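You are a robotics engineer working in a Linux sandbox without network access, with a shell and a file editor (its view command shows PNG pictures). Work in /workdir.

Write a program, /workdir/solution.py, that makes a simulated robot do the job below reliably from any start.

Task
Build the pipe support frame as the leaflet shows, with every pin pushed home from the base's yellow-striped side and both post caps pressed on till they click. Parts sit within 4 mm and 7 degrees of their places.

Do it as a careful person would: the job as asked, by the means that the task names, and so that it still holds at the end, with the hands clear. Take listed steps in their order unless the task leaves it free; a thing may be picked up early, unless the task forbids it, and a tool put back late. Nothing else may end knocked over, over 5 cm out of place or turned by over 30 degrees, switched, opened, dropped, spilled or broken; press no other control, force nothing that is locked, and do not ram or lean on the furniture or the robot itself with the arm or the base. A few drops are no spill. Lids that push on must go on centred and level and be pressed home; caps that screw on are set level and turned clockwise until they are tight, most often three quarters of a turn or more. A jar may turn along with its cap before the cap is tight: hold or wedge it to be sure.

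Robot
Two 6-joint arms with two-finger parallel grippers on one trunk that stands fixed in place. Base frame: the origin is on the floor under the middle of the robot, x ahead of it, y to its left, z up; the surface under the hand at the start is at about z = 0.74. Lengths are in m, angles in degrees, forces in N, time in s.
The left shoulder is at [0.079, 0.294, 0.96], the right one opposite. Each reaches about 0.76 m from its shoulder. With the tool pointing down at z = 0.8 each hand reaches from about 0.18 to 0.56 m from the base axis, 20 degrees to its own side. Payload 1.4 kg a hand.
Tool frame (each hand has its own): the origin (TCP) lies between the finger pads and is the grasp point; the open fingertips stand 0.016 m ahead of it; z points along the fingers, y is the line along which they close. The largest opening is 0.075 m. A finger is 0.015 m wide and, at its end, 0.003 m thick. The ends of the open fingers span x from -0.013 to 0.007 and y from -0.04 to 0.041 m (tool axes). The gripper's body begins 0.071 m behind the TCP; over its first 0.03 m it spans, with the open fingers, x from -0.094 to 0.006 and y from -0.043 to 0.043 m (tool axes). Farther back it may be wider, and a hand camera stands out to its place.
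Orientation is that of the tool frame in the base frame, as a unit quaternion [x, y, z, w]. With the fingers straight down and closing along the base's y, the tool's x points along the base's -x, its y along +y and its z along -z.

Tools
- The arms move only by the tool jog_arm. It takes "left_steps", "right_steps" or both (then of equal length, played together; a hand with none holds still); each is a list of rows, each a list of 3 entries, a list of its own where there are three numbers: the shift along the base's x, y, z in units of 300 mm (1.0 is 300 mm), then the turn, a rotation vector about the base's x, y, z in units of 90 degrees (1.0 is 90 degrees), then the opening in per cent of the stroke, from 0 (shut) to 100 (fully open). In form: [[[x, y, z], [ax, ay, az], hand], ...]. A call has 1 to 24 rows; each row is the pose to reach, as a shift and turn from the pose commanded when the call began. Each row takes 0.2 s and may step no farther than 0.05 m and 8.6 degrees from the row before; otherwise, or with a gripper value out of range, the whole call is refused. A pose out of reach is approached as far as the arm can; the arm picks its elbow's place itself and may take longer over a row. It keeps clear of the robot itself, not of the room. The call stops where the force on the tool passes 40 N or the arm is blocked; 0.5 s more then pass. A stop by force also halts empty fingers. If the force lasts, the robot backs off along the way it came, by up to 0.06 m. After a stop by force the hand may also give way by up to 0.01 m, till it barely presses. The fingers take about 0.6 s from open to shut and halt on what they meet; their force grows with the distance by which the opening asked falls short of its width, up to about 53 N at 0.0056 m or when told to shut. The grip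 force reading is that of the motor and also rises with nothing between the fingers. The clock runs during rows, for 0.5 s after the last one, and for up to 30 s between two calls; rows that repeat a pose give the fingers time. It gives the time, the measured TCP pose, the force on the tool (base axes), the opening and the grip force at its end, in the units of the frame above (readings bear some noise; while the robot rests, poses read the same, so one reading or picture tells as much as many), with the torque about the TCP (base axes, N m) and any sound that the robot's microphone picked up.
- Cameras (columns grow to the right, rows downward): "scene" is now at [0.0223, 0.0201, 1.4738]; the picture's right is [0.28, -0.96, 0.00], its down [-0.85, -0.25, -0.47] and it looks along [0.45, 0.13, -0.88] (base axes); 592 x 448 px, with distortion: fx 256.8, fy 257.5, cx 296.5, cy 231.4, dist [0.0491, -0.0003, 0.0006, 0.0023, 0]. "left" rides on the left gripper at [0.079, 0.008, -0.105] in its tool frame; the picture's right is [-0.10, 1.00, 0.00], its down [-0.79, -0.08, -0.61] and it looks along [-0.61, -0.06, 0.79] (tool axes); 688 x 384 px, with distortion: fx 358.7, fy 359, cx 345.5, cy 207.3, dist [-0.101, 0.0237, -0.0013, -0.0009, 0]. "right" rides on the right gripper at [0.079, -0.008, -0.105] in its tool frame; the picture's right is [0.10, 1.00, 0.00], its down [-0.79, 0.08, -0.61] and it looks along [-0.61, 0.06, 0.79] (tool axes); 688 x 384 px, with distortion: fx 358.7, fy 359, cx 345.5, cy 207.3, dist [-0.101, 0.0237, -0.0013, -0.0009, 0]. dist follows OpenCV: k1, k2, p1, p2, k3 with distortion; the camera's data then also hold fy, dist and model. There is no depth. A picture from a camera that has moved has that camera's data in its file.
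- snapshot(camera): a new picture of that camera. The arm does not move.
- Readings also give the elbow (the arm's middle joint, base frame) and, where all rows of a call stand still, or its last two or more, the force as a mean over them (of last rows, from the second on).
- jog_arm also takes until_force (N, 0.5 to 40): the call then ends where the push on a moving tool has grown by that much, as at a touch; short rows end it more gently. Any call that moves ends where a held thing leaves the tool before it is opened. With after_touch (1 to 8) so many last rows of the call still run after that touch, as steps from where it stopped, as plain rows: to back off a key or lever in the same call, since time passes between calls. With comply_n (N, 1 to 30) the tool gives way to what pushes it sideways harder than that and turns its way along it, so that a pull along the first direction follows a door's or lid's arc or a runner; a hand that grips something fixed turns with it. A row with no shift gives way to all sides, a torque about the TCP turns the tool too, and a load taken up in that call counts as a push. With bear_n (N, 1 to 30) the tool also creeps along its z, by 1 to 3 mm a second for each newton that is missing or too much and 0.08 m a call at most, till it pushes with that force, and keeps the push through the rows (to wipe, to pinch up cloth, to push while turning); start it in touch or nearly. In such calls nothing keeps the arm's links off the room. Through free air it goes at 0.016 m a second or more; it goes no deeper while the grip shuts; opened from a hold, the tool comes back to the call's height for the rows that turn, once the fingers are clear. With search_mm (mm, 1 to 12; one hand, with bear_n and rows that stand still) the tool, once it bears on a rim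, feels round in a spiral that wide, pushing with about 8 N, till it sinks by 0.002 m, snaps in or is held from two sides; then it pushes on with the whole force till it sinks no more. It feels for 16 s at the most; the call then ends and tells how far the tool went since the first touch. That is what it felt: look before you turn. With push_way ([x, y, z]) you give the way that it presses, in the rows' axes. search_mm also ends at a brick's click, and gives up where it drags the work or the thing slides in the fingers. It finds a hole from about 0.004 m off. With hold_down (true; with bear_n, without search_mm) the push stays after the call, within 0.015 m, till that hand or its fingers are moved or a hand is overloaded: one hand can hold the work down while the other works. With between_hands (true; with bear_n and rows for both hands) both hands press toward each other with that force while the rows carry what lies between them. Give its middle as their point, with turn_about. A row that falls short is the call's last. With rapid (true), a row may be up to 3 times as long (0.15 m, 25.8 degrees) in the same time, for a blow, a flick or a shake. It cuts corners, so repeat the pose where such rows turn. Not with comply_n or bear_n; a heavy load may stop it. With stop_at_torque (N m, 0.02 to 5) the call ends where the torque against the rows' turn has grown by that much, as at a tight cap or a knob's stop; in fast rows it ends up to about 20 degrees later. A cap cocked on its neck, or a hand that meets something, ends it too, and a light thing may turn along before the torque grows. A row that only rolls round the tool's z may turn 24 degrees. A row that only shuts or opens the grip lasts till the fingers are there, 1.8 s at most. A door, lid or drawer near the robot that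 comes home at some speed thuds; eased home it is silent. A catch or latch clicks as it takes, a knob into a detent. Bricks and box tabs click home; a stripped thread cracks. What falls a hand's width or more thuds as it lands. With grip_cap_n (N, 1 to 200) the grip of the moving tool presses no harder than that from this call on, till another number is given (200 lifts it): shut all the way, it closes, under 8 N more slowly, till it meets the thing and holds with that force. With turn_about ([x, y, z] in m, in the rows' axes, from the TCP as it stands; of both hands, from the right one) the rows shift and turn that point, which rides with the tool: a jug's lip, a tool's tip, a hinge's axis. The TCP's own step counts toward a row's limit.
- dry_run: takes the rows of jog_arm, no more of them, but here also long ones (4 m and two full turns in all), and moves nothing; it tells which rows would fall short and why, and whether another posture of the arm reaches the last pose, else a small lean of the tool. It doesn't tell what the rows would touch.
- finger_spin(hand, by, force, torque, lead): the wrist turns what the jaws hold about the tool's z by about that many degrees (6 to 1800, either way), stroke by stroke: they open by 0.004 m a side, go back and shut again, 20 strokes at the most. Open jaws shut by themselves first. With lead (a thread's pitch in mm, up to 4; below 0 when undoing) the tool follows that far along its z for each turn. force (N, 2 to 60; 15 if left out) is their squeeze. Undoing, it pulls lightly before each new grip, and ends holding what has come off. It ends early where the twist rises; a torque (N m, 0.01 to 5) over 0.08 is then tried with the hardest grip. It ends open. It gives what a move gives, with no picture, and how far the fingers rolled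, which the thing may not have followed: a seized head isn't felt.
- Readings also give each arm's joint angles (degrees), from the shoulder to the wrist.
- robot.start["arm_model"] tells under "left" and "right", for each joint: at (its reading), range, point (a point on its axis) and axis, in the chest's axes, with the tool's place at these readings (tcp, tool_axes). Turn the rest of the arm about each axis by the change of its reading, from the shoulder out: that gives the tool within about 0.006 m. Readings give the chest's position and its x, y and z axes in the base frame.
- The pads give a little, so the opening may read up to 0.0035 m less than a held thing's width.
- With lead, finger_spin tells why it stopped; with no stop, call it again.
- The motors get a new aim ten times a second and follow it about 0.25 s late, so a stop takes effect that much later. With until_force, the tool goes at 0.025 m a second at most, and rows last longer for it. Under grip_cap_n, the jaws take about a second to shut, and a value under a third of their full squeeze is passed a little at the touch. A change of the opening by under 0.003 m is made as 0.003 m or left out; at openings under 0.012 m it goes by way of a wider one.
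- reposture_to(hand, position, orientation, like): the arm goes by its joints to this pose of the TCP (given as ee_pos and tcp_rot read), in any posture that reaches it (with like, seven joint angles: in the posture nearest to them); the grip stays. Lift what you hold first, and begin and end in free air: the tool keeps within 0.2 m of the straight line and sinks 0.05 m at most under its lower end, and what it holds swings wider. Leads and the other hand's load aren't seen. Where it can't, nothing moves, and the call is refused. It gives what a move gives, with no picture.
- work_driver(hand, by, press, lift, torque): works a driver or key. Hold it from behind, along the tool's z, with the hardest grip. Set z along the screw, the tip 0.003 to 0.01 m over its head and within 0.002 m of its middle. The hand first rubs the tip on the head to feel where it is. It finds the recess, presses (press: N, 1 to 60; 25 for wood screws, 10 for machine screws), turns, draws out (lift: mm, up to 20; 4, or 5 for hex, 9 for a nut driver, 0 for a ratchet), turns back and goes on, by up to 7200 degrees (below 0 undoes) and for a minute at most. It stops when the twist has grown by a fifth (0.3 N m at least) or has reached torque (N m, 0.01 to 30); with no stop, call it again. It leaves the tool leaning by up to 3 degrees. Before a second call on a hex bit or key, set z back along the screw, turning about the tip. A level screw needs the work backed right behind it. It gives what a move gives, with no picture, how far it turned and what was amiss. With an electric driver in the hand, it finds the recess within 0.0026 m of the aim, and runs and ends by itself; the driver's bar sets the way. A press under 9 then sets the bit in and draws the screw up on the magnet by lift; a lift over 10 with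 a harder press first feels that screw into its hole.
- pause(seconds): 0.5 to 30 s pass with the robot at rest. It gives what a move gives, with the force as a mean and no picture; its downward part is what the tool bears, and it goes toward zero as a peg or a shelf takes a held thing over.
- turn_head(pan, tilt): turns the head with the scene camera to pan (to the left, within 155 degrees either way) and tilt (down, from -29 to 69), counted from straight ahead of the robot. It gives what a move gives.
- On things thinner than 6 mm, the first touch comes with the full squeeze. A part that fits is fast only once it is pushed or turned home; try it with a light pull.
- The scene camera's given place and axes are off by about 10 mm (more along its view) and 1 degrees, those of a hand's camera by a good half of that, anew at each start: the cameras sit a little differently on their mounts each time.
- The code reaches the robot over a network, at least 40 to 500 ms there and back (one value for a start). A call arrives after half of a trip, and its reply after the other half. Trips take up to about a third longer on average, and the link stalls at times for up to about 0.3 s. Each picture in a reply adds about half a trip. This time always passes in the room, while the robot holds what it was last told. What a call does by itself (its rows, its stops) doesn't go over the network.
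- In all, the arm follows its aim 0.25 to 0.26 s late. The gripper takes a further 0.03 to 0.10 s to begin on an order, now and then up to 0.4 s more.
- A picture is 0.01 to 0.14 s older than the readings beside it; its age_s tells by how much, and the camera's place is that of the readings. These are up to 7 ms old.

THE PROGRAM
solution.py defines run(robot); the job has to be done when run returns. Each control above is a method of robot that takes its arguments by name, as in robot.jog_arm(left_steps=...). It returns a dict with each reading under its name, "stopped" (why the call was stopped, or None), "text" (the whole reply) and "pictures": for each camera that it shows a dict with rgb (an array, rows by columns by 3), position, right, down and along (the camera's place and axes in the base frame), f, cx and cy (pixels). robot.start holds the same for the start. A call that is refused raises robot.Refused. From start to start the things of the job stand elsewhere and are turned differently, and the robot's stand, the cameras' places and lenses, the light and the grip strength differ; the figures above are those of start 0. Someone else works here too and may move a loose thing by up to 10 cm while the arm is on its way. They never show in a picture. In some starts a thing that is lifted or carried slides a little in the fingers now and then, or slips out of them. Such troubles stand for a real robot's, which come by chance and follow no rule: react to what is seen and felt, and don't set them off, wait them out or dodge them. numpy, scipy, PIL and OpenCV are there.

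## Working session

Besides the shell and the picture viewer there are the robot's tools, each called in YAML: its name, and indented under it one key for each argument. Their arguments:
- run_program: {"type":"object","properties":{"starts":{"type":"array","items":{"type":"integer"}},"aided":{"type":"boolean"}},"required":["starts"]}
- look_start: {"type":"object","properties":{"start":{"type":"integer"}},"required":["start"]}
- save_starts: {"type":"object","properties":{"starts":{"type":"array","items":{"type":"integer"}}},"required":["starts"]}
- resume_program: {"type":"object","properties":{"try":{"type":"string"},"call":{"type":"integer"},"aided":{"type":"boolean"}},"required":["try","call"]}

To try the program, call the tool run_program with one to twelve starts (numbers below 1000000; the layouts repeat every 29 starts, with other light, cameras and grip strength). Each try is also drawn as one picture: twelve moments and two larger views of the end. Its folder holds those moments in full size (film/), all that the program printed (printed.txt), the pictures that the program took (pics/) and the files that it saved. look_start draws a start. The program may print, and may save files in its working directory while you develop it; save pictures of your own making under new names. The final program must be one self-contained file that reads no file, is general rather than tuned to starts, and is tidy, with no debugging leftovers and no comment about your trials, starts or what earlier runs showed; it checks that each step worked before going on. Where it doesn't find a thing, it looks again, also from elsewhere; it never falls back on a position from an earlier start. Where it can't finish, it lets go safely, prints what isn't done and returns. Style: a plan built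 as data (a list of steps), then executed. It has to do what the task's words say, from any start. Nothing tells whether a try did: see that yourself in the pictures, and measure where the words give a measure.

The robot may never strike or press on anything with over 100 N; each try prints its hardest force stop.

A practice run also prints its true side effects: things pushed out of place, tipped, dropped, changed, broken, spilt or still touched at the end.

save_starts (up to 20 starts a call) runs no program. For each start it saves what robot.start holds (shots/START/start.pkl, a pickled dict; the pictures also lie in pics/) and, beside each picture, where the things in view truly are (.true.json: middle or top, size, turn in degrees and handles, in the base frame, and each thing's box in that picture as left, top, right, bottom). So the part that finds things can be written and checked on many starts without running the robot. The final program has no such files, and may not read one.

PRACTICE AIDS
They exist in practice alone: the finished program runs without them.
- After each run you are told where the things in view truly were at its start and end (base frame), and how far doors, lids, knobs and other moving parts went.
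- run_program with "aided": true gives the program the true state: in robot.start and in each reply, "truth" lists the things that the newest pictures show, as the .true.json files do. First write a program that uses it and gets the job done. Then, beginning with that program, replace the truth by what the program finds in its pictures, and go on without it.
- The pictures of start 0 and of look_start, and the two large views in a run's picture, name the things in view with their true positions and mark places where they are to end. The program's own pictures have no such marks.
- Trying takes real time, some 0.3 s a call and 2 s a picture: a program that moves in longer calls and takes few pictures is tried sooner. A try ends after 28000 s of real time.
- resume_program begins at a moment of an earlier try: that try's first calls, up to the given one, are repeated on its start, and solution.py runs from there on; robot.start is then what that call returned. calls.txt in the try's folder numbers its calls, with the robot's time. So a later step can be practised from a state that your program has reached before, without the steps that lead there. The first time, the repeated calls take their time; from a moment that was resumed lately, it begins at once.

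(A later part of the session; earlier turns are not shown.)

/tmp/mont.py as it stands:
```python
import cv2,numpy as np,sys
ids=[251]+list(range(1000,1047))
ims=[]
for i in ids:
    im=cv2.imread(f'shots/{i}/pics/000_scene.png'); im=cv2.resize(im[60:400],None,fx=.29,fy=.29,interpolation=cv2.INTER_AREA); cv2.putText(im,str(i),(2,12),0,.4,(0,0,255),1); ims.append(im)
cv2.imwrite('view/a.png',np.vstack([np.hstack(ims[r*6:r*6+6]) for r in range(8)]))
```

run_program:
  starts: [503,504,505,506,507,508,509,510,511,512,513,514]

```text
start 503: the program ran to its end; ended at 1523 s after 1137 calls; force stops 0; side effects: none; picture: runs/069_start503/film.png
truly, at the start (base frame, m): frame base middle [0.389, -0.067, 0.768], turned 31.0 degrees; frame post middle [0.634, 0.18, 0.799], turned -11.0 degrees; frame pin middle [0.388, 0.282, 0.763], turned -90.0 degrees; frame pin middle [0.388, 0.23, 0.763], turned -90.0 degrees; frame pin middle [0.388, 0.178, 0.763], turned -90.0 degrees; frame crossbar middle [0.277, 0.231, 0.755], turned -94.0 degrees; pipe cradle middle [0.586, 0.326, 0.755], turned 13.0 degrees; frame post middle [0.363, -0.248, 0.835], turned -86.0 degrees; frame pin middle [0.388, -0.318, 0.763], turned -90.0 degrees; frame pin middle [0.388, -0.37, 0.763], turned -90.0 degrees; frame pin middle [0.388, -0.422, 0.763], turned -90.0 degrees; frame crossbar middle [0.237, -0.378, 0.755], turned -87.0 degrees; pipe cradle middle [0.351, -0.482, 0.755], turned -135.0 degrees; post cap middle [0.588, 0.42, 0.751], turned -31.0 degrees; post cap middle [0.625, -0.465, 0.751], turned -134.0 degrees; leaflet middle [0.737, 0.008, 0.873], turned -101.0 degrees
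truly, at the end (base frame, m): frame base middle [0.442, -0.093, 0.768], turned -81.0 degrees; frame post middle [0.458, -0.191, 0.847], turned -171.0 degrees; frame pin middle [0.42, 0.005, 0.886], turned -80.0 degrees; frame pin middle [0.45, -0.193, 0.816], turned -79.0 degrees; frame pin middle [0.414, 0.004, 0.782], turned -78.0 degrees; frame crossbar middle [0.442, -0.092, 0.906], turned -81.0 degrees; pipe cradle middle [0.443, -0.092, 0.924], turned -81.0 degrees; frame post middle [0.427, 0.006, 0.847], turned -171.0 degrees; frame pin middle [0.419, 0.005, 0.816], turned -79.0 degrees; frame pin middle [0.445, -0.194, 0.781], turned -72.0 degrees; frame pin middle [0.451, -0.193, 0.886], turned -81.0 degrees; frame crossbar middle [0.443, -0.093, 0.836], turned 99.0 degrees; pipe cradle middle [0.443, -0.093, 0.854], turned -81.0 degrees; post cap middle [0.458, -0.191, 0.945], turned 99.0 degrees; post cap middle [0.427, 0.006, 0.945], turned -80.0 degrees; lock bolt middle [0.312, 0.494, 0.772], turned -90.0 degrees
The frame is built.

start 504: the program ran to its end; ended at 1527 s after 1110 calls; force stops 0; side effects: none; picture: runs/069_start504/film.png
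truly, at the start (base frame, m): frame base middle [0.514, 0.089, 0.768], turned 88.0 degrees; frame post middle [0.65, 0.326, 0.835], turned 115.0 degrees; frame pin middle [0.388, 0.382, 0.763], turned -90.0 degrees; frame pin middle [0.388, 0.33, 0.763], turned -90.0 degrees; frame pin middle [0.388, 0.278, 0.763], turned -90.0 degrees; frame crossbar middle [0.288, 0.311, 0.755], turned -91.0 degrees; pipe cradle middle [0.526, 0.358, 0.755], turned 103.0 degrees; frame post middle [0.489, -0.094, 0.835], turned 81.0 degrees; frame pin middle [0.388, -0.218, 0.763], turned -90.0 degrees; frame pin middle [0.388, -0.27, 0.763], turned -90.0 degrees; frame pin middle [0.388, -0.322, 0.763], turned -90.0 degrees; frame crossbar middle [0.286, -0.176, 0.755], turned -100.0 degrees; pipe cradle middle [0.676, -0.333, 0.755], turned 97.0 degrees; post cap middle [0.315, 0.489, 0.751], turned 106.0 degrees; post cap middle [0.427, -0.126, 0.751], turned 171.0 degrees; leaflet middle [0.709, -0.001, 0.873], turned -89.0 degrees
truly, at the end (base frame, m): frame base middle [0.444, 0.059, 0.768], turned -99.0 degrees; frame post middle [0.46, 0.157, 0.847], turned 81.0 degrees; frame pin middle [0.42, -0.039, 0.816], turned -99.0 degrees; frame pin middle [0.42, -0.039, 0.886], turned -99.0 degrees; frame pin middle [0.452, 0.158, 0.886], turned -99.0 degrees; frame crossbar middle [0.444, 0.059, 0.836], turned -99.0 degrees; pipe cradle middle [0.445, 0.059, 0.854], turned 81.0 degrees; frame post middle [0.427, -0.04, 0.847], turned 171.0 degrees; frame pin middle [0.447, 0.159, 0.782], turned -96.0 degrees; frame pin middle [0.415, -0.038, 0.781], turned -99.0 degrees; frame pin middle [0.452, 0.158, 0.816], turned -99.0 degrees; frame crossbar middle [0.444, 0.058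, 0.906], turned -99.0 degrees; pipe cradle middle [0.444, 0.058, 0.924], turned -99.0 degrees; post cap middle [0.46, 0.157, 0.945], turned -99.0 degrees; post cap middle [0.427, -0.04, 0.945], turned -99.0 degrees; lock bolt middle [0.312, 0.594, 0.772], turned -90.0 degrees
set the base up with its striped side to the robot: the right hand has no room
set the base up with its striped side to the robot: the right hand has no room
The frame is built.

start 505: the program ran to its end; ended at 2148 s after 1226 calls; force stops 0; side effects: none; picture: runs/069_start505/film.png
truly, at the start (base frame, m): frame base middle [0.395, -0.001, 0.768], turned 102.0 degrees; frame post middle [0.431, 0.385, 0.835], turned -130.0 degrees; frame pin middle [0.338, 0.332, 0.763], turned -90.0 degrees; frame pin middle [0.338, 0.28, 0.763], turned -90.0 degrees; frame pin middle [0.338, 0.228, 0.763], turned -90.0 degrees; frame crossbar middle [0.241, 0.226, 0.755], turned -80.0 degrees; pipe cradle middle [0.52, 0.295, 0.755], turned 40.0 degrees; frame post middle [0.517, -0.005, 0.835], turned 98.0 degrees; frame pin middle [0.338, -0.268, 0.763], turned -90.0 degrees; frame pin middle [0.338, -0.32, 0.763], turned -90.0 degrees; frame pin middle [0.338, -0.372, 0.763], turned -90.0 degrees; frame crossbar middle [0.217, -0.324, 0.755], turned -86.0 degrees; pipe cradle middle [0.622, -0.215, 0.755], turned -18.0 degrees; post cap middle [0.517, 0.166, 0.751], turned 61.0 degrees; post cap middle [0.586, -0.356, 0.751], turned -52.0 degrees; leaflet middle [0.684, 0.049, 0.873], turned -95.0 degrees
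truly, at the end (base frame, m): frame base middle [0.455, -0.049, 0.768], turned -85.0 degrees; frame post middle [0.464, -0.149, 0.847], turned -175.0 degrees; frame pin middle [0.439, 0.05, 0.816], turned -86.0 degrees; frame pin middle [0.439, 0.05, 0.886], turned -86.0 degrees; frame pin middle [0.434, 0.049, 0.782], turned -93.0 degrees; frame crossbar middle [0.456, -0.049, 0.836], turned 95.0 degrees; pipe cradle middle [0.457, -0.049, 0.924], turned -84.0 degrees; frame post middle [0.447, 0.05, 0.847], turned -175.0 degrees; frame pin middle [0.452, -0.15, 0.782], turned -87.0 degrees; frame pin middle [0.457, -0.149, 0.816], turned -84.0 degrees; frame pin middle [0.457, -0.149, 0.886], turned -84.0 degrees; frame crossbar middle [0.456, -0.05, 0.906], turned 95.0 degrees; pipe cradle middle [0.457, -0.05, 0.854], turned -86.0 degrees; post cap middle [0.447, 0.05, 0.945], turned 95.0 degrees; post cap middle [0.464, -0.149, 0.945], turned -85.0 degrees; lock bolt middle [0.262, 0.544, 0.772], turned -90.0 degrees
fit the lower crossbar: the bar sits badly in the fingers
The frame is built.

start 506: the program ran to its end; ended at 1336 s after 925 calls; force stops 0; side effects: none; picture: runs/069_start506/film.png
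truly, at the start (base frame, m): frame base middle [0.44, 0.103, 0.768], turned -94.0 degrees; frame post middle [0.55, 0.198, 0.835], turned -130.0 degrees; frame pin middle [0.388, 0.432, 0.763], turned -90.0 degrees; frame pin middle [0.388, 0.38, 0.763], turned -90.0 degrees; frame pin middle [0.388, 0.328, 0.763], turned -90.0 degrees; frame crossbar middle [0.282, 0.329, 0.755], turned -85.0 degrees; pipe cradle middle [0.595, 0.472, 0.755], turned 144.0 degrees; frame post middle [0.545, -0.302, 0.835], turned -105.0 degrees; frame pin middle [0.388, -0.168, 0.763], turned -90.0 degrees; frame pin middle [0.388, -0.22, 0.763], turned -90.0 degrees; frame pin middle [0.388, -0.272, 0.763], turned -90.0 degrees; frame crossbar middle [0.269, -0.236, 0.755], turned -96.0 degrees; pipe cradle middle [0.634, -0.29, 0.755], turned 135.0 degrees; post cap middle [0.352, 0.553, 0.751], turned 169.0 degrees; post cap middle [0.529, -0.076, 0.751], turned -96.0 degrees; leaflet middle [0.713, 0.198, 0.873], turned -87.0 degrees
truly, at the end (base frame, m): frame base middle [0.44, 0.103, 0.768], turned -94.0 degrees; frame post middle [0.448, 0.203, 0.847], turned -94.0 degrees; frame pin middle [0.425, 0.004, 0.816], turned -94.0 degrees; frame pin middle [0.44, 0.203, 0.816], turned -94.0 degrees; frame pin middle [0.435, 0.204, 0.782], turned -102.0 degrees; frame crossbar middle [0.44, 0.103, 0.836], turned -94.0 degrees; pipe cradle middle [0.441, 0.104, 0.854], turned 85.0 degrees; frame post middle [0.432, 0.004, 0.847], turned -95.0 degrees; frame pin middle [0.42, 0.004, 0.782], turned -98.0 degrees; frame pin middle [0.44, 0.204, 0.886], turned -97.0 degrees; frame pin middle [0.425, 0.004, 0.886], turned -95.0 degrees; frame crossbar middle [0.44, 0.104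, 0.906], turned -94.0 degrees; pipe cradle middle [0.442, 0.103, 0.924], turned -94.0 degrees; post cap middle [0.448, 0.203, 0.945], turned -94.0 degrees; post cap middle [0.432, 0.004, 0.945], turned -5.0 degrees; lock bolt middle [0.312, 0.644, 0.772], turned -90.0 degrees
The frame is built.

start 507: the program ran to its end; ended at 1659 s after 1028 calls; force stops 0; side effects: none; picture: runs/069_start507/film.png
truly, at the start (base frame, m): frame base middle [0.573, -0.053, 0.768], turned -98.0 degrees; frame post middle [0.672, 0.25, 0.835], turned -106.0 degrees; frame pin middle [0.488, 0.282, 0.763], turned -90.0 degrees; frame pin middle [0.488, 0.23, 0.763], turned -90.0 degrees; frame pin middle [0.488, 0.178, 0.763], turned -90.0 degrees; frame crossbar middle [0.343, 0.107, 0.755], turned -96.0 degrees; pipe cradle middle [0.381, 0.358, 0.755], turned -9.0 degrees; frame post middle [0.405, -0.109, 0.835], turned 67.0 degrees; frame pin middle [0.488, -0.318, 0.763], turned -90.0 degrees; frame pin middle [0.488, -0.37, 0.763], turned -90.0 degrees; frame pin middle [0.488, -0.422, 0.763], turned -90.0 degrees; frame crossbar middle [0.381, -0.378, 0.755], turned -81.0 degrees; pipe cradle middle [0.434, -0.216, 0.755], turned -168.0 degrees; post cap middle [0.574, 0.213, 0.751], turned -150.0 degrees; post cap middle [0.577, -0.241, 0.751], turned 59.0 degrees; lock bolt middle [0.412, 0.494, 0.772], turned -90.0 degrees
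truly, at the end (base frame, m): frame base middle [0.443, -0.099, 0.768], turned -83.0 degrees; frame post middle [0.455, -0.198, 0.847], turned -173.0 degrees; frame pin middle [0.423, -0.001, 0.886], turned -83.0 degrees; frame pin middle [0.423, 0.0, 0.816], turned -84.0 degrees; frame pin middle [0.443, -0.2, 0.782], turned -84.0 degrees; frame crossbar middle [0.443, -0.1, 0.906], turned -83.0 degrees; pipe cradle middle [0.444, -0.099, 0.924], turned -83.0 degrees; frame post middle [0.43, 0.0, 0.847], turned -83.0 degrees; frame pin middle [0.418, -0.001, 0.782], turned -81.0 degrees; frame pin middle [0.447, -0.199, 0.816], turned -83.0 degrees; frame pin middle [0.448, -0.199, 0.886], turned -83.0 degrees; frame crossbar middle [0.443, -0.1, 0.836], turned 97.0 degrees; pipe cradle middle [0.443, -0.1, 0.854], turned -83.0 degrees; post cap middle [0.43, 0.0, 0.945], turned -83.0 degrees; post cap middle [0.455, -0.198, 0.945], turned 97.0 degrees; lock bolt middle [0.412, 0.494, 0.772], turned -90.0 degrees
The frame is built.

start 508: the program ran to its end; ended at 1743 s after 1005 calls; force stops 0; side effects: none; picture: runs/069_start508/film.png
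truly, at the start (base frame, m): frame base middle [0.379, -0.108, 0.768], turned -92.0 degrees; frame post middle [0.379, 0.313, 0.761], turned 61.0 degrees; frame pin middle [0.306, 0.282, 0.758], turned -93.0 degrees; frame pin middle [0.338, 0.23, 0.763], turned -90.0 degrees; frame pin middle [0.338, 0.178, 0.763], turned -90.0 degrees; frame crossbar middle [0.213, 0.248, 0.755], turned -79.0 degrees; pipe cradle middle [0.627, 0.232, 0.755], turned 138.0 degrees; frame post middle [0.631, -0.363, 0.835], turned 179.0 degrees; frame pin middle [0.338, -0.318, 0.763], turned -90.0 degrees; frame pin middle [0.338, -0.37, 0.763], turned -90.0 degrees; frame pin middle [0.338, -0.422, 0.763], turned -90.0 degrees; frame crossbar middle [0.229, -0.254, 0.755], turned -88.0 degrees; pipe cradle middle [0.234, -0.494, 0.755], turned -105.0 degrees; post cap middle [0.587, 0.358, 0.751], turned -99.0 degrees; post cap middle [0.481, -0.48, 0.751], turned 150.0 degrees; lock bolt middle [0.328, 0.494, 0.772], turned -90.0 degrees
truly, at the end (base frame, m): frame base middle [0.44, -0.1, 0.768], turned -81.0 degrees; frame post middle [0.455, -0.199, 0.847], turned 99.0 degrees; frame pin middle [0.448, -0.2, 0.886], turned -81.0 degrees; frame pin middle [0.417, -0.003, 0.816], turned -79.0 degrees; frame pin middle [0.413, -0.003, 0.782], turned -90.0 degrees; frame crossbar middle [0.44, -0.1, 0.906], turned -81.0 degrees; pipe cradle middle [0.442, -0.1, 0.924], turned 99.0 degrees; frame post middle [0.425, -0.001, 0.847], turned -81.0 degrees; frame pin middle [0.444, -0.201, 0.782], turned -72.0 degrees; frame pin middle [0.448, -0.2, 0.816], turned -83.0 degrees; frame pin middle [0.417, -0.002, 0.886], turned -81.0 degrees; frame crossbar middle [0.44,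 -0.101, 0.836], turned 99.0 degrees; pipe cradle middle [0.441, -0.101, 0.854], turned -81.0 degrees; post cap middle [0.455, -0.199, 0.945], turned 8.0 degrees; post cap middle [0.425, -0.001, 0.945], turned -171.0 degrees; lock bolt middle [0.262, 0.494, 0.772], turned -90.0 degrees
The frame is built.

start 509: the program ran to its end; ended at 1633 s after 956 calls; force stops 0; side effects: none; picture: runs/069_start509/film.png
truly, at the start (base frame, m): frame base middle [0.458, -0.008, 0.768], turned 88.0 degrees; frame post middle [0.348, 0.062, 0.835], turned -59.0 degrees; frame pin middle [0.388, 0.282, 0.763], turned -90.0 degrees; frame pin middle [0.388, 0.23, 0.763], turned -90.0 degrees; frame pin middle [0.388, 0.178, 0.763], turned -90.0 degrees; frame crossbar middle [0.243, 0.246, 0.755], turned -89.0 degrees; pipe cradle middle [0.632, 0.259, 0.755], turned -107.0 degrees; frame post middle [0.627, -0.357, 0.835], turned -45.0 degrees; frame pin middle [0.388, -0.318, 0.763], turned -90.0 degrees; frame pin middle [0.388, -0.37, 0.763], turned -90.0 degrees; frame pin middle [0.388, -0.422, 0.763], turned -90.0 degrees; frame crossbar middle [0.336, -0.137, 0.755], turned 79.0 degrees; pipe cradle middle [0.586, -0.422, 0.755], turned -66.0 degrees; post cap middle [0.545, 0.332, 0.751], turned 132.0 degrees; post cap middle [0.488, -0.394, 0.751], turned -140.0 degrees; leaflet middle [0.691, -0.095, 0.873], turned -86.0 degrees
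truly, at the end (base frame, m): frame base middle [0.445, -0.097, 0.768], turned -80.0 degrees; frame post middle [0.428, 0.002, 0.847], turned -80.0 degrees; frame pin middle [0.421, 0.0, 0.886], turned -80.0 degrees; frame pin middle [0.456, -0.197, 0.816], turned -78.0 degrees; frame pin middle [0.456, -0.198, 0.886], turned -80.0 degrees; frame crossbar middle [0.446, -0.097, 0.906], turned -80.0 degrees; pipe cradle middle [0.447, -0.098, 0.924], turned -79.0 degrees; frame post middle [0.463, -0.196, 0.847], turned 10.0 degrees; frame pin middle [0.451, -0.197, 0.782], turned -79.0 degrees; frame pin middle [0.416, -0.001, 0.782], turned -81.0 degrees; frame pin middle [0.421, 0.0, 0.816], turned -78.0 degrees; frame crossbar middle [0.446, -0.097, 0.836], turned -80.0 degrees; pipe cradle middle [0.446, -0.097, 0.854], turned -80.0 degrees; post cap middle [0.428, 0.002, 0.945], turned 100.0 degrees; post cap middle [0.463, -0.196, 0.945], turned -170.0 degrees; lock bolt middle [0.312, 0.494, 0.772], turned -90.0 degrees
The frame is built.

start 510: the program ran to its end; ended at 1447 s after 1054 calls; force stops 0; side effects: none; picture: runs/069_start510/film.png
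truly, at the start (base frame, m): frame base middle [0.478, 0.084, 0.768], turned -86.0 degrees; frame post middle [0.379, 0.124, 0.835], turned -180.0 degrees; frame pin middle [0.338, 0.432, 0.763], turned -90.0 degrees; frame pin middle [0.338, 0.38, 0.763], turned -90.0 degrees; frame pin middle [0.338, 0.328, 0.763], turned -90.0 degrees; frame crossbar middle [0.214, 0.409, 0.755], turned -91.0 degrees; pipe cradle middle [0.492, 0.436, 0.755], turned 40.0 degrees; frame post middle [0.589, -0.202, 0.835], turned 45.0 degrees; frame pin middle [0.338, -0.168, 0.763], turned -90.0 degrees; frame pin middle [0.338, -0.22, 0.763], turned -90.0 degrees; frame pin middle [0.338, -0.272, 0.763], turned -90.0 degrees; frame crossbar middle [0.232, -0.179, 0.755], turned -84.0 degrees; pipe cradle middle [0.228, -0.344, 0.755], turned 11.0 degrees; post cap middle [0.535, 0.517, 0.751], turned -169.0 degrees; post cap middle [0.267, 0.003, 0.751], turned -116.0 degrees; leaflet middle [0.683, 0.128, 0.873], turned -97.0 degrees
truly, at the end (base frame, m): frame base middle [0.448, 0.105, 0.768], turned -98.0 degrees; frame post middle [0.462, 0.204, 0.847], turned -98.0 degrees; frame pin middle [0.455, 0.206, 0.886], turned -99.0 degrees; frame pin middle [0.449, 0.206, 0.781], turned -106.0 degrees; frame pin middle [0.455, 0.205, 0.816], turned -99.0 degrees; frame crossbar middle [0.448, 0.106, 0.906], turned 82.0 degrees; pipe cradle middle [0.449, 0.105, 0.854], turned 82.0 degrees; frame post middle [0.433, 0.006, 0.847], turned 82.0 degrees; frame pin middle [0.426, 0.007, 0.886], turned -98.0 degrees; frame pin middle [0.426, 0.008, 0.816], turned -98.0 degrees; frame pin middle [0.421, 0.008, 0.782], turned -90.0 degrees; frame crossbar middle [0.448, 0.105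, 0.836], turned 82.0 degrees; pipe cradle middle [0.449, 0.105, 0.924], turned -99.0 degrees; post cap middle [0.433, 0.006, 0.945], turned -8.0 degrees; post cap middle [0.462, 0.204, 0.945], turned -8.0 degrees; lock bolt middle [0.262, 0.644, 0.772], turned -90.0 degrees
fit the upper crossbar: a bar isn't where it was
The frame is built.

start 511: the program ran to its end; ended at 1431 s after 997 calls; force stops 0; side effects: none; picture: runs/069_start511/film.png
truly, at the start (base frame, m): frame base middle [0.57, -0.013, 0.768], turned -92.0 degrees; frame post middle [0.701, 0.305, 0.835], turned 107.0 degrees; frame pin middle [0.438, 0.332, 0.763], turned -90.0 degrees; frame pin middle [0.438, 0.28, 0.763], turned -90.0 degrees; frame pin middle [0.438, 0.228, 0.763], turned -90.0 degrees; frame crossbar middle [0.327, 0.337, 0.755], turned 86.0 degrees; pipe cradle middle [0.415, 0.053, 0.755], turned -148.0 degrees; frame post middle [0.424, -0.146, 0.835], turned 77.0 degrees; frame pin middle [0.438, -0.268, 0.763], turned -90.0 degrees; frame pin middle [0.438, -0.32, 0.763], turned -90.0 degrees; frame pin middle [0.438, -0.372, 0.763], turned -90.0 degrees; frame crossbar middle [0.343, -0.27, 0.755], turned -94.0 degrees; pipe cradle middle [0.626, -0.346, 0.755], turned -81.0 degrees; post cap middle [0.43, 0.425, 0.751], turned -108.0 degrees; post cap middle [0.703, -0.345, 0.751], turned -6.0 degrees
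truly, at the end (base frame, m): frame base middle [0.448, -0.05, 0.768], turned -82.0 degrees; frame post middle [0.462, -0.149, 0.847], turned 9.0 degrees; frame pin middle [0.454, -0.15, 0.886], turned -82.0 degrees; frame pin middle [0.426, 0.048, 0.886], turned -81.0 degrees; frame pin middle [0.454, -0.15, 0.816], turned -82.0 degrees; frame crossbar middle [0.448, -0.05, 0.906], turned -82.0 degrees; pipe cradle middle [0.448, -0.05, 0.854], turned -82.0 degrees; frame post middle [0.434, 0.049, 0.847], turned 8.0 degrees; frame pin middle [0.422, 0.048, 0.782], turned -80.0 degrees; frame pin middle [0.426, 0.048, 0.816], turned -82.0 degrees; frame pin middle [0.449, -0.151, 0.782], turned -83.0 degrees; frame crossbar middle [0.448, -0.05, 0.836], turned 98.0 degrees; pipe cradle middle [0.449, -0.05, 0.924], turned -83.0 degrees; post cap middle [0.434, 0.049, 0.945], turned 99.0 degrees; post cap middle [0.461, -0.149, 0.945], turned 9.0 degrees; lock bolt middle [0.362, 0.544, 0.772], turned -90.0 degrees
fit the lower crossbar: a bar isn't where it was
fit the lower crossbar: stopped in row 4 (right hand): the held thing left the tool; the commanded pose is now the measured one
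The frame is built.

start 512: the program ran to its end; ended at 1543 s after 965 calls; force stops 0; side effects: none; picture: runs/069_start512/film.png
truly, at the start (base frame, m): frame base middle [0.438, 0.024, 0.768], turned -89.0 degrees; frame post middle [0.533, 0.143, 0.835], turned -18.0 degrees; frame pin middle [0.388, 0.382, 0.763], turned -90.0 degrees; frame pin middle [0.388, 0.33, 0.763], turned -90.0 degrees; frame pin middle [0.388, 0.278, 0.763], turned -90.0 degrees; frame crossbar middle [0.254, 0.23, 0.755], turned -89.0 degrees; pipe cradle middle [0.324, 0.111, 0.755], turned 180.0 degrees; frame post middle [0.324, -0.104, 0.835], turned 124.0 degrees; frame pin middle [0.388, -0.218, 0.763], turned -90.0 degrees; frame pin middle [0.388, -0.27, 0.763], turned -90.0 degrees; frame pin middle [0.388, -0.322, 0.763], turned -90.0 degrees; frame crossbar middle [0.265, -0.267, 0.755], turned -79.0 degrees; pipe cradle middle [0.475, -0.351, 0.755], turned 77.0 degrees; post cap middle [0.358, 0.209, 0.751], turned -127.0 degrees; post cap middle [0.586, -0.343, 0.751], turned 14.0 degrees; leaflet middle [0.728, 0.141, 0.873], turned -88.0 degrees
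truly, at the end (base frame, m): frame base middle [0.441, 0.058, 0.768], turned -97.0 degrees; frame post middle [0.453, 0.157, 0.847], turned -7.0 degrees; frame pin middle [0.446, 0.158, 0.816], turned -97.0 degrees; frame pin middle [0.417, -0.04, 0.782], turned -99.0 degrees; frame pin middle [0.44, 0.158, 0.782], turned -97.0 degrees; frame crossbar middle [0.441, 0.058, 0.836], turned -97.0 degrees; pipe cradle middle [0.442, 0.058, 0.854], turned -97.0 degrees; frame post middle [0.429, -0.041, 0.847], turned 173.0 degrees; frame pin middle [0.422, -0.041, 0.816], turned -97.0 degrees; frame pin middle [0.422, -0.04, 0.886], turned -97.0 degrees; frame pin middle [0.446, 0.159, 0.886], turned -97.0 degrees; frame crossbar middle [0.441, 0.057, 0.906], turned -97.0 degrees; pipe cradle middle [0.442, 0.057, 0.924], turned 83.0 degrees; post cap middle [0.453, 0.157, 0.945], turned 83.0 degrees; post cap middle [0.429, -0.041, 0.945], turned -7.0 degrees; lock bolt middle [0.312, 0.594, 0.772], turned -90.0 degrees
The frame is built.

start 513: the program ran to its end; ended at 1577 s after 1038 calls; force stops 0; side effects: none; picture: runs/069_start513/film.png
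truly, at the start (base frame, m): frame base middle [0.371, -0.034, 0.768], turned -100.0 degrees; frame post middle [0.508, 0.334, 0.835], turned -128.0 degrees; frame pin middle [0.338, 0.332, 0.763], turned -90.0 degrees; frame pin middle [0.338, 0.28, 0.763], turned -90.0 degrees; frame pin middle [0.338, 0.228, 0.763], turned -90.0 degrees; frame crossbar middle [0.244, 0.217, 0.755], turned -94.0 degrees; pipe cradle middle [0.429, 0.167, 0.755], turned -123.0 degrees; frame post middle [0.222, -0.142, 0.835], turned 23.0 degrees; frame pin middle [0.338, -0.268, 0.763], turned -90.0 degrees; frame pin middle [0.338, -0.32, 0.763], turned -90.0 degrees; frame pin middle [0.338, -0.372, 0.763], turned -90.0 degrees; frame crossbar middle [0.219, -0.315, 0.755], turned -93.0 degrees; pipe cradle middle [0.514, -0.151, 0.755], turned -62.0 degrees; post cap middle [0.492, 0.079, 0.751], turned 9.0 degrees; post cap middle [0.323, -0.455, 0.751], turned 129.0 degrees; lock bolt middle [0.262, 0.544, 0.772], turned -90.0 degrees
truly, at the end (base frame, m): frame base middle [0.439, -0.05, 0.768], turned -81.0 degrees; frame post middle [0.454, -0.149, 0.847], turned 99.0 degrees; frame pin middle [0.416, 0.047, 0.886], turned -80.0 degrees; frame pin middle [0.416, 0.047, 0.816], turned -82.0 degrees; frame pin middle [0.411, 0.047, 0.782], turned -89.0 degrees; frame crossbar middle [0.439, -0.051, 0.906], turned -81.0 degrees; pipe cradle middle [0.44, -0.051, 0.924], turned -81.0 degrees; frame post middle [0.423, 0.049, 0.847], turned -81.0 degrees; frame pin middle [0.446, -0.151, 0.816], turned -80.0 degrees; frame pin middle [0.441, -0.151, 0.781], turned -73.0 degrees; frame pin middle [0.447, -0.15, 0.886], turned -81.0 degrees; frame crossbar middle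 [0.439, -0.051, 0.836], turned 99.0 degrees; pipe cradle middle [0.44, -0.05, 0.854], turned -81.0 degrees; post cap middle [0.423, 0.049, 0.945], turned 99.0 degrees; post cap middle [0.454, -0.149, 0.945], turned 99.0 degrees; lock bolt middle [0.262, 0.544, 0.772], turned -90.0 degrees
fit the upper crossbar: a bar isn't where it was
The frame is built.

start 514: the program ran to its end; ended at 1568 s after 1021 calls; force stops 0; side effects: none; picture: runs/069_start514/film.png
truly, at the start (base frame, m): frame base middle [0.414, 0.093, 0.768], turned -91.0 degrees; frame post middle [0.416, 0.507, 0.835], turned -59.0 degrees; frame pin middle [0.388, 0.432, 0.763], turned -90.0 degrees; frame pin middle [0.388, 0.38, 0.763], turned -90.0 degrees; frame pin middle [0.388, 0.328, 0.763], turned -90.0 degrees; frame crossbar middle [0.29, 0.387, 0.755], turned -88.0 degrees; pipe cradle middle [0.535, 0.214, 0.755], turned -40.0 degrees; frame post middle [0.275, 0.04, 0.835], turned -105.0 degrees; frame pin middle [0.388, -0.168, 0.763], turned -90.0 degrees; frame pin middle [0.388, -0.22, 0.763], turned -90.0 degrees; frame pin middle [0.388, -0.272, 0.763], turned -90.0 degrees; frame crossbar middle [0.289, -0.245, 0.755], turned -84.0 degrees; pipe cradle middle [0.546, 0.02, 0.755], turned 173.0 degrees; post cap middle [0.569, 0.484, 0.751], turned 7.0 degrees; post cap middle [0.519, -0.34, 0.751], turned 50.0 degrees; leaflet middle [0.741, 0.134, 0.873], turned -85.0 degrees
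truly, at the end (base frame, m): frame base middle [0.443, 0.111, 0.768], turned 80.0 degrees; frame post middle [0.46, 0.209, 0.847], turned -100.0 degrees; frame pin middle [0.419, 0.012, 0.816], turned -100.0 degrees; frame pin middle [0.414, 0.014, 0.782], turned -101.0 degrees; frame pin middle [0.448, 0.211, 0.782], turned -102.0 degrees; frame crossbar middle [0.443, 0.111, 0.836], turned -100.0 degrees; pipe cradle middle [0.444, 0.109, 0.924], turned -99.0 degrees; frame post middle [0.426, 0.012, 0.847], turned 170.0 degrees; frame pin middle [0.453, 0.211, 0.816], turned -100.0 degrees; frame pin middle [0.453, 0.21, 0.886], turned -100.0 degrees; frame pin middle [0.419, 0.013, 0.886], turned -99.0 degrees; frame crossbar middle [0.443, 0.11, 0.906], turned -100.0 degrees; pipe cradle middle [0.444, 0.111, 0.854], turned -99.0 degrees; post cap middle [0.46, 0.209, 0.945], turned -9.0 degrees; post cap middle [0.426, 0.012, 0.945], turned 170.0 degrees; lock bolt middle [0.312, 0.644, 0.772], turned -90.0 degrees
The frame is built.
```

View /workdir/runs/069_start514/film.png

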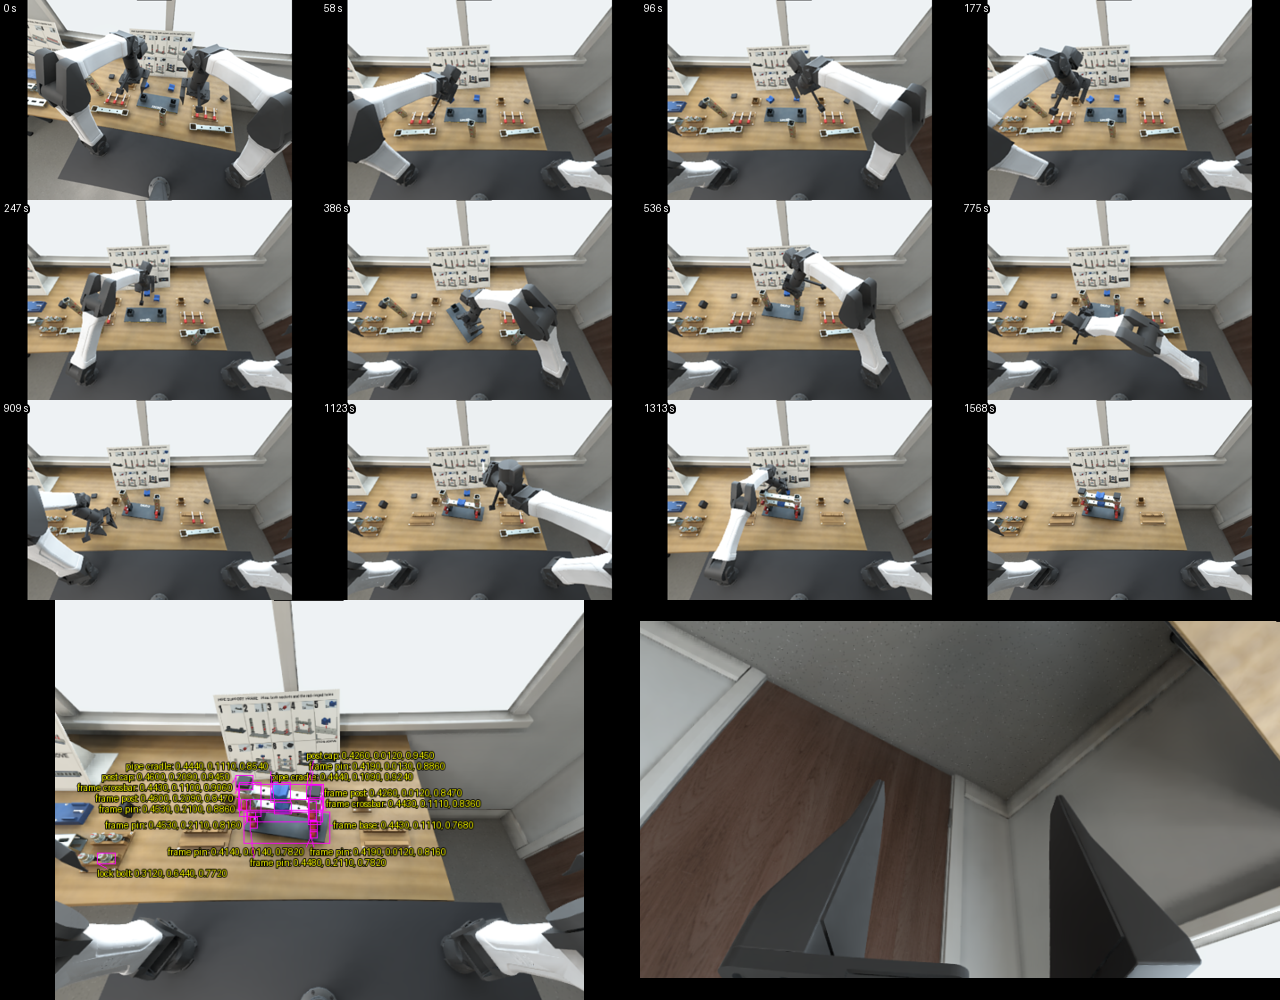

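```bash
cd /workdir; ls runs/069_start514 runs/069_start514/film; ls runs/069_start514/pics | grep png | tail -8; ls runs/069_start514/pics | grep png | head -20; cat tools/mont.py
```

```text
runs/069_start514:
calls.txt
film
film.png
pics
printed.txt
solution.py

runs/069_start514/film:
00_0s.png
01_58s.png
02_96s.png
03_177s.png
04_247s.png
05_386s.png
06_536s.png
07_775s.png
08_909s.png
09_1123s.png
10_1313s.png
11_1568s.png
929_left.png
941_left.png
944_left.png
947_left.png
964_left.png
987_left.png
990_right.png
993_right.png
000_left.png
000_right.png
000_scene.png
008_scene.png
011_left.png
014_left.png
018_left.png
021_left.png
026_left.png
032_left.png
037_right.png
039_right.png
043_right.png
048_right.png
051_right.png
053_right.png
056_right.png
058_right.png
061_right.png
063_right.png
import sys, cv2, numpy as np
def mont(files, out, cols=2, scale=1.0):
    ims=[cv2.imread(f) if isinstance(f,str) else f for f in files]
    ims=[cv2.resize(i,None,fx=scale,fy=scale,interpolation=cv2.INTER_CUBIC if scale>1 else cv2.INTER_AREA) for i in ims]
    h=max(i.shape[0] for i in ims); w=max(i.shape[1] for i in ims)
    rows=(len(ims)+cols-1)//cols
    M=np.zeros((rows*h,cols*w,3),np.uint8)
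    for k,i in enumerate(ims):
        r,c=divmod(k,cols); M[r*h:r*h+i.shape[0],c*w:c*w+i.shape[1]]=i
        if isinstance(files[k],str): cv2.putText(M,'/'.join(files[k].split('/')[-3:])[-34:],(c*w+3,r*h+12),0,0.4,(0,255,255),1)
    cv2.imwrite(out,M)
if __name__=='__main__':
    mont(sys.argv[4:],sys.argv[1],int(sys.argv[2]),float(sys.argv[3]))
```

```bash
cd /workdir; D=runs/069_start514/pics; ls $D | grep png | sort -n | head -40 | tr '\n' ' '; tools/py tools/mont.py view/a.png 3 0.75 $D/011_left.png $D/014_left.png $D/018_left.png $D/021_left.png $D/026_left.png $D/032_left.png $D/037_right.png $D/039_right.png $D/043_right.png $D/048_right.png $D/008_scene.png $D/051_right.png; grep -n -i "stripe\|front\|mark" src/*.py
```

```text
000_left.png 000_right.png 000_scene.png 008_scene.png 011_left.png 014_left.png 018_left.png 021_left.png 026_left.png 032_left.png 037_right.png 039_right.png 043_right.png 048_right.png 051_right.png 053_right.png 056_right.png 058_right.png 061_right.png 063_right.png 069_left.png 072_left.png 074_left.png 077_left.png 082_left.png 085_left.png 092_left.png 097_left.png 108_left.png 112_left.png 116_left.png 122_left.png 125_left.png 136_left.png 143_left.png 148_right.png 172_left.png 174_right.png 183_left.png 188_right.png src/25_parts.py:25:    """Origin under the plate's middle, x along it, the striped side towards -y."""
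src/30_fit.py:35:        """Which points (camera axes) lie in the picture with nothing known in front of them."""
src/50_arm.py:193:                mark = pose(-way * (short + back * MM)) @ goal
src/50_arm.py:194:                self.glide(mark, 4)
src/50_arm.py:195:            if np.linalg.norm(np.cross((mark - self.tool)[:3, 3], way)) < 0.6 * MM:
src/50_arm.py:198:    def probe(self, goal, way, marks, points):
src/50_arm.py:199:        """Goes along `way` through marks (m short of goal) till something holds it up; gives how far short it stays."""
src/50_arm.py:202:        for mark in marks:
src/50_arm.py:203:            push = self.push(self.glide(pose(-way * mark) @ goal, 4, touching=True), way)
src/50_arm.py:205:            if short - mark > lag or push > 2 * HELD_UP and short - mark > MM:
src/55_bench.py:221:    def look(self, arm, thing, slack, landmarks=()):
src/55_bench.py:224:        for landmark in landmarks:
src/55_bench.py:225:            self.measure(picture, landmark)
src/62_find.py:51:class Marks:
src/62_find.py:63:    """Marks just outside a box's outline, from whichever side it is seen."""
src/62_find.py:71:    return Marks(colour, weight, *map(np.array, zip(*rows)))
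src/62_find.py:77:    return Marks(RED, 3, *map(np.array, zip(*rows)), slant=0.4)
src/62_find.py:84:LETTERING = [Marks(BRIGHT_LINE, 0.7 * side, lattice(np.arange(-30, 31, 4), (-44 * side, -38 * side), [PLATE]))
src/62_find.py:88:MARKS = {
src/62_find.py:89:    "post": [Marks(NEAR_RED, 0.5, lattice([0], [0], RINGED_HOLES)),
src/62_find.py:90:             Marks(BRIGHT_LINE, 1, [point for point in post_top(14) if any(point[:2])], EZ, slant=0.8),
src/62_find.py:91:             Marks(DARK, 0.5, lattice((-4, 4), (-4, 4), [POST_LENGTH]), EZ, slant=0.8), post_rings(),
src/62_find.py:92:             Marks(RED, -1, lattice([0], [0], (15, 30, 100, 170, 180))),
src/62_find.py:93:             Marks(GREY, 1, post_top(13.5)),
src/62_find.py:94:             Marks(DARK, 0.5, lattice((-10, 10), (-10, 10), [3])),
src/62_find.py:96:    "leaflet": [Marks(GREY, 1, lattice([0], (-195, 0, 195), (12, 70))),
src/62_find.py:97:                Marks(GREY, 1.5, lattice([0], np.arange(-200, 201, 50), (8, 40, 140, 270))),
src/62_find.py:98:                Marks(WOOD, 1, lattice([-12], np.arange(-200, 201, 40), [-5])),
src/62_find.py:99:                Marks(WOOD, 1, lattice([0], (-225, 225), (10, 35, 60)))],
src/62_find.py:100:    "base": [Marks(GREY, 1, lattice((-125, 0, 125), (-42, 42), [PLATE])),
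src/62_find.py:101:             Marks(GREY, 1, lattice(np.linspace(-133, 133, 7), (-48, 0, 48), [PLATE])),
src/62_find.py:103:             Marks(DARK, 0.5, lattice((-POST_X, POST_X), (-8, 8), (30, 50))), *LETTERING],
src/62_find.py:104:    "bar": [Marks(GREY, 1, lattice((-70, -25, 25, 70), [0], [BAR_HEIGHT])),
src/62_find.py:105:            Marks(GREY, 1, lattice((-65, -35, -15, 15, 35, 65), (-9, 9), [BAR_HEIGHT])),
src/62_find.py:106:            Marks(GREY, 1, lattice((-118, -100, -82, 82, 100, 118), (-18, 18), [BAR_HEIGHT])
src/62_find.py:109:            Marks(DARK, 0.5, lattice((-POST_X, POST_X), (-5, 5), [22]))],
src/62_find.py:110:    "rack": [Marks(RED, 3, lattice((-35, -25), (-52, 0, 52), [23])),
src/62_find.py:111:             Marks(RED, -1, lattice([-30], (-78, -26, 26, 78), [23])),
src/62_find.py:112:             Marks(GREY, 2, lattice((-10, 5, 30), (-52, 0, 52), [23])),
src/62_find.py:113:             Marks(WOOD, 1, lattice((0, 30), (-26, 26), [5]))],
src/62_find.py:114:    "holder": [Marks(AMBER, 2, lattice((-9, 9), (-9, 9), (15, 33))),
src/62_find.py:115:               Marks(DARK, 2, lattice((-9, 9), (-9, 9), (15, 33))),
src/62_find.py:116:               halo(DARK, -2, square(0, 21, 5, 36), 6), Marks(BRIGHT_LINE, 1, lattice((-28, 28), (-28, 28), [5.5]))],
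src/62_find.py:117:    "cradle": [Marks(BLUE, 2, lattice((-15, 15), (-13, 13), (14, 22))),
src/62_find.py:119:    "cap": [Marks(GREY, 2, lattice((-13, 13), (-13, 13), (12, 20))),
src/62_find.py:121:            Marks(DARK, 1, lattice((-13, 13), (-13, 13), (10, 16)))],
src/62_find.py:122:    "pin": [Marks(RED, 2, lattice((-37, -23), (-3, 3), [0])),
src/62_find.py:124:            Marks(GREY, 2, lattice(np.arange(-12, 37, 6), [0], [0])),
src/62_find.py:125:            Marks(BRIGHT_LINE, 1, lattice(np.arange(-12, 37, 6), [0], [0]))],
src/62_find.py:160:    def read(self, thing, marks, turn, spots):
src/62_find.py:161:        """For a thing turned so, at each spot: how some marks agree, the share that shows, and whether any could."""
src/62_find.py:163:        facing = np.all([unit(eye) @ normal.T >= marks.slant * normal.any(axis=1) for normal in marks.normals], axis=0)
src/62_find.py:164:        points = apply(inverse(self.camera) @ turn, marks.points) + (spots @ self.camera[:3, :3])[:, None]
src/62_find.py:168:        free = self.depths[at] > (points[..., 2] if marks.colour in WEARERS else 9)
src/62_find.py:169:        wearers = [i for i, other in enumerate(self.bench.things) if other.kind in WEARERS.get(marks.colour, ())]
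src/62_find.py:174:        agreement = self.maps[marks.colour][at] * np.sign(marks.weight)
src/62_find.py:175:        if marks.colour in (WOOD, GREY):
src/62_find.py:178:        return (agreement * shares).sum(axis=1) * abs(marks.weight), shares.sum(axis=1), facing.any(axis=1)
src/62_find.py:182:        scores, shares, live = np.hstack([self.read(thing, marks, place, NOWHERE[None]) for marks in MARKS[thing.kind]])
src/62_find.py:183:        weights = live * np.abs([marks.weight for marks in MARKS[thing.kind]])
src/62_find.py:189:            return sum(self.read(thing, marks, place, NOWHERE[None])[0][0] for marks in LETTERING) / 0.7
src/62_find.py:209:        found, every = [], MARKS[thing.kind]
src/62_find.py:215:            scores = sum(self.read(thing, marks, turn, live)[0] for marks in every)
src/62_find.py:217:        places, total = [], sum(abs(marks.weight) for marks in every)
src/65_survey.py:7:LANDMARKS = "base", "rack", "bar"
src/65_survey.py:24:    keys: tuple = (0,)  # the marks of which one has to show
src/65_survey.py:97:        wood = sighting.read(None, Marks(WOOD, 1, [NOWHERE]), np.eye(4), self.grid.reshape(-1, 3))[0] > 0.3
src/65_survey.py:252:                        if thing is not target and thing.kind in LANDMARKS:
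src/78_build.py:104:        """Brings the base's striped side round to the robot, with free room about it."""
src/78_build.py:245:        marks = np.r_[mouth[mouth > 0], beads(max(mouth[-1], 0), 0, 0.007)[1:], -np.arange(2, 8, 2) * MM]
src/78_build.py:255:            short = arm.probe(goal, along, marks, noses)
src/85_plan.py:18:            Step("set the base up with its striped side to the robot", builder.set_up_base, afresh),
```

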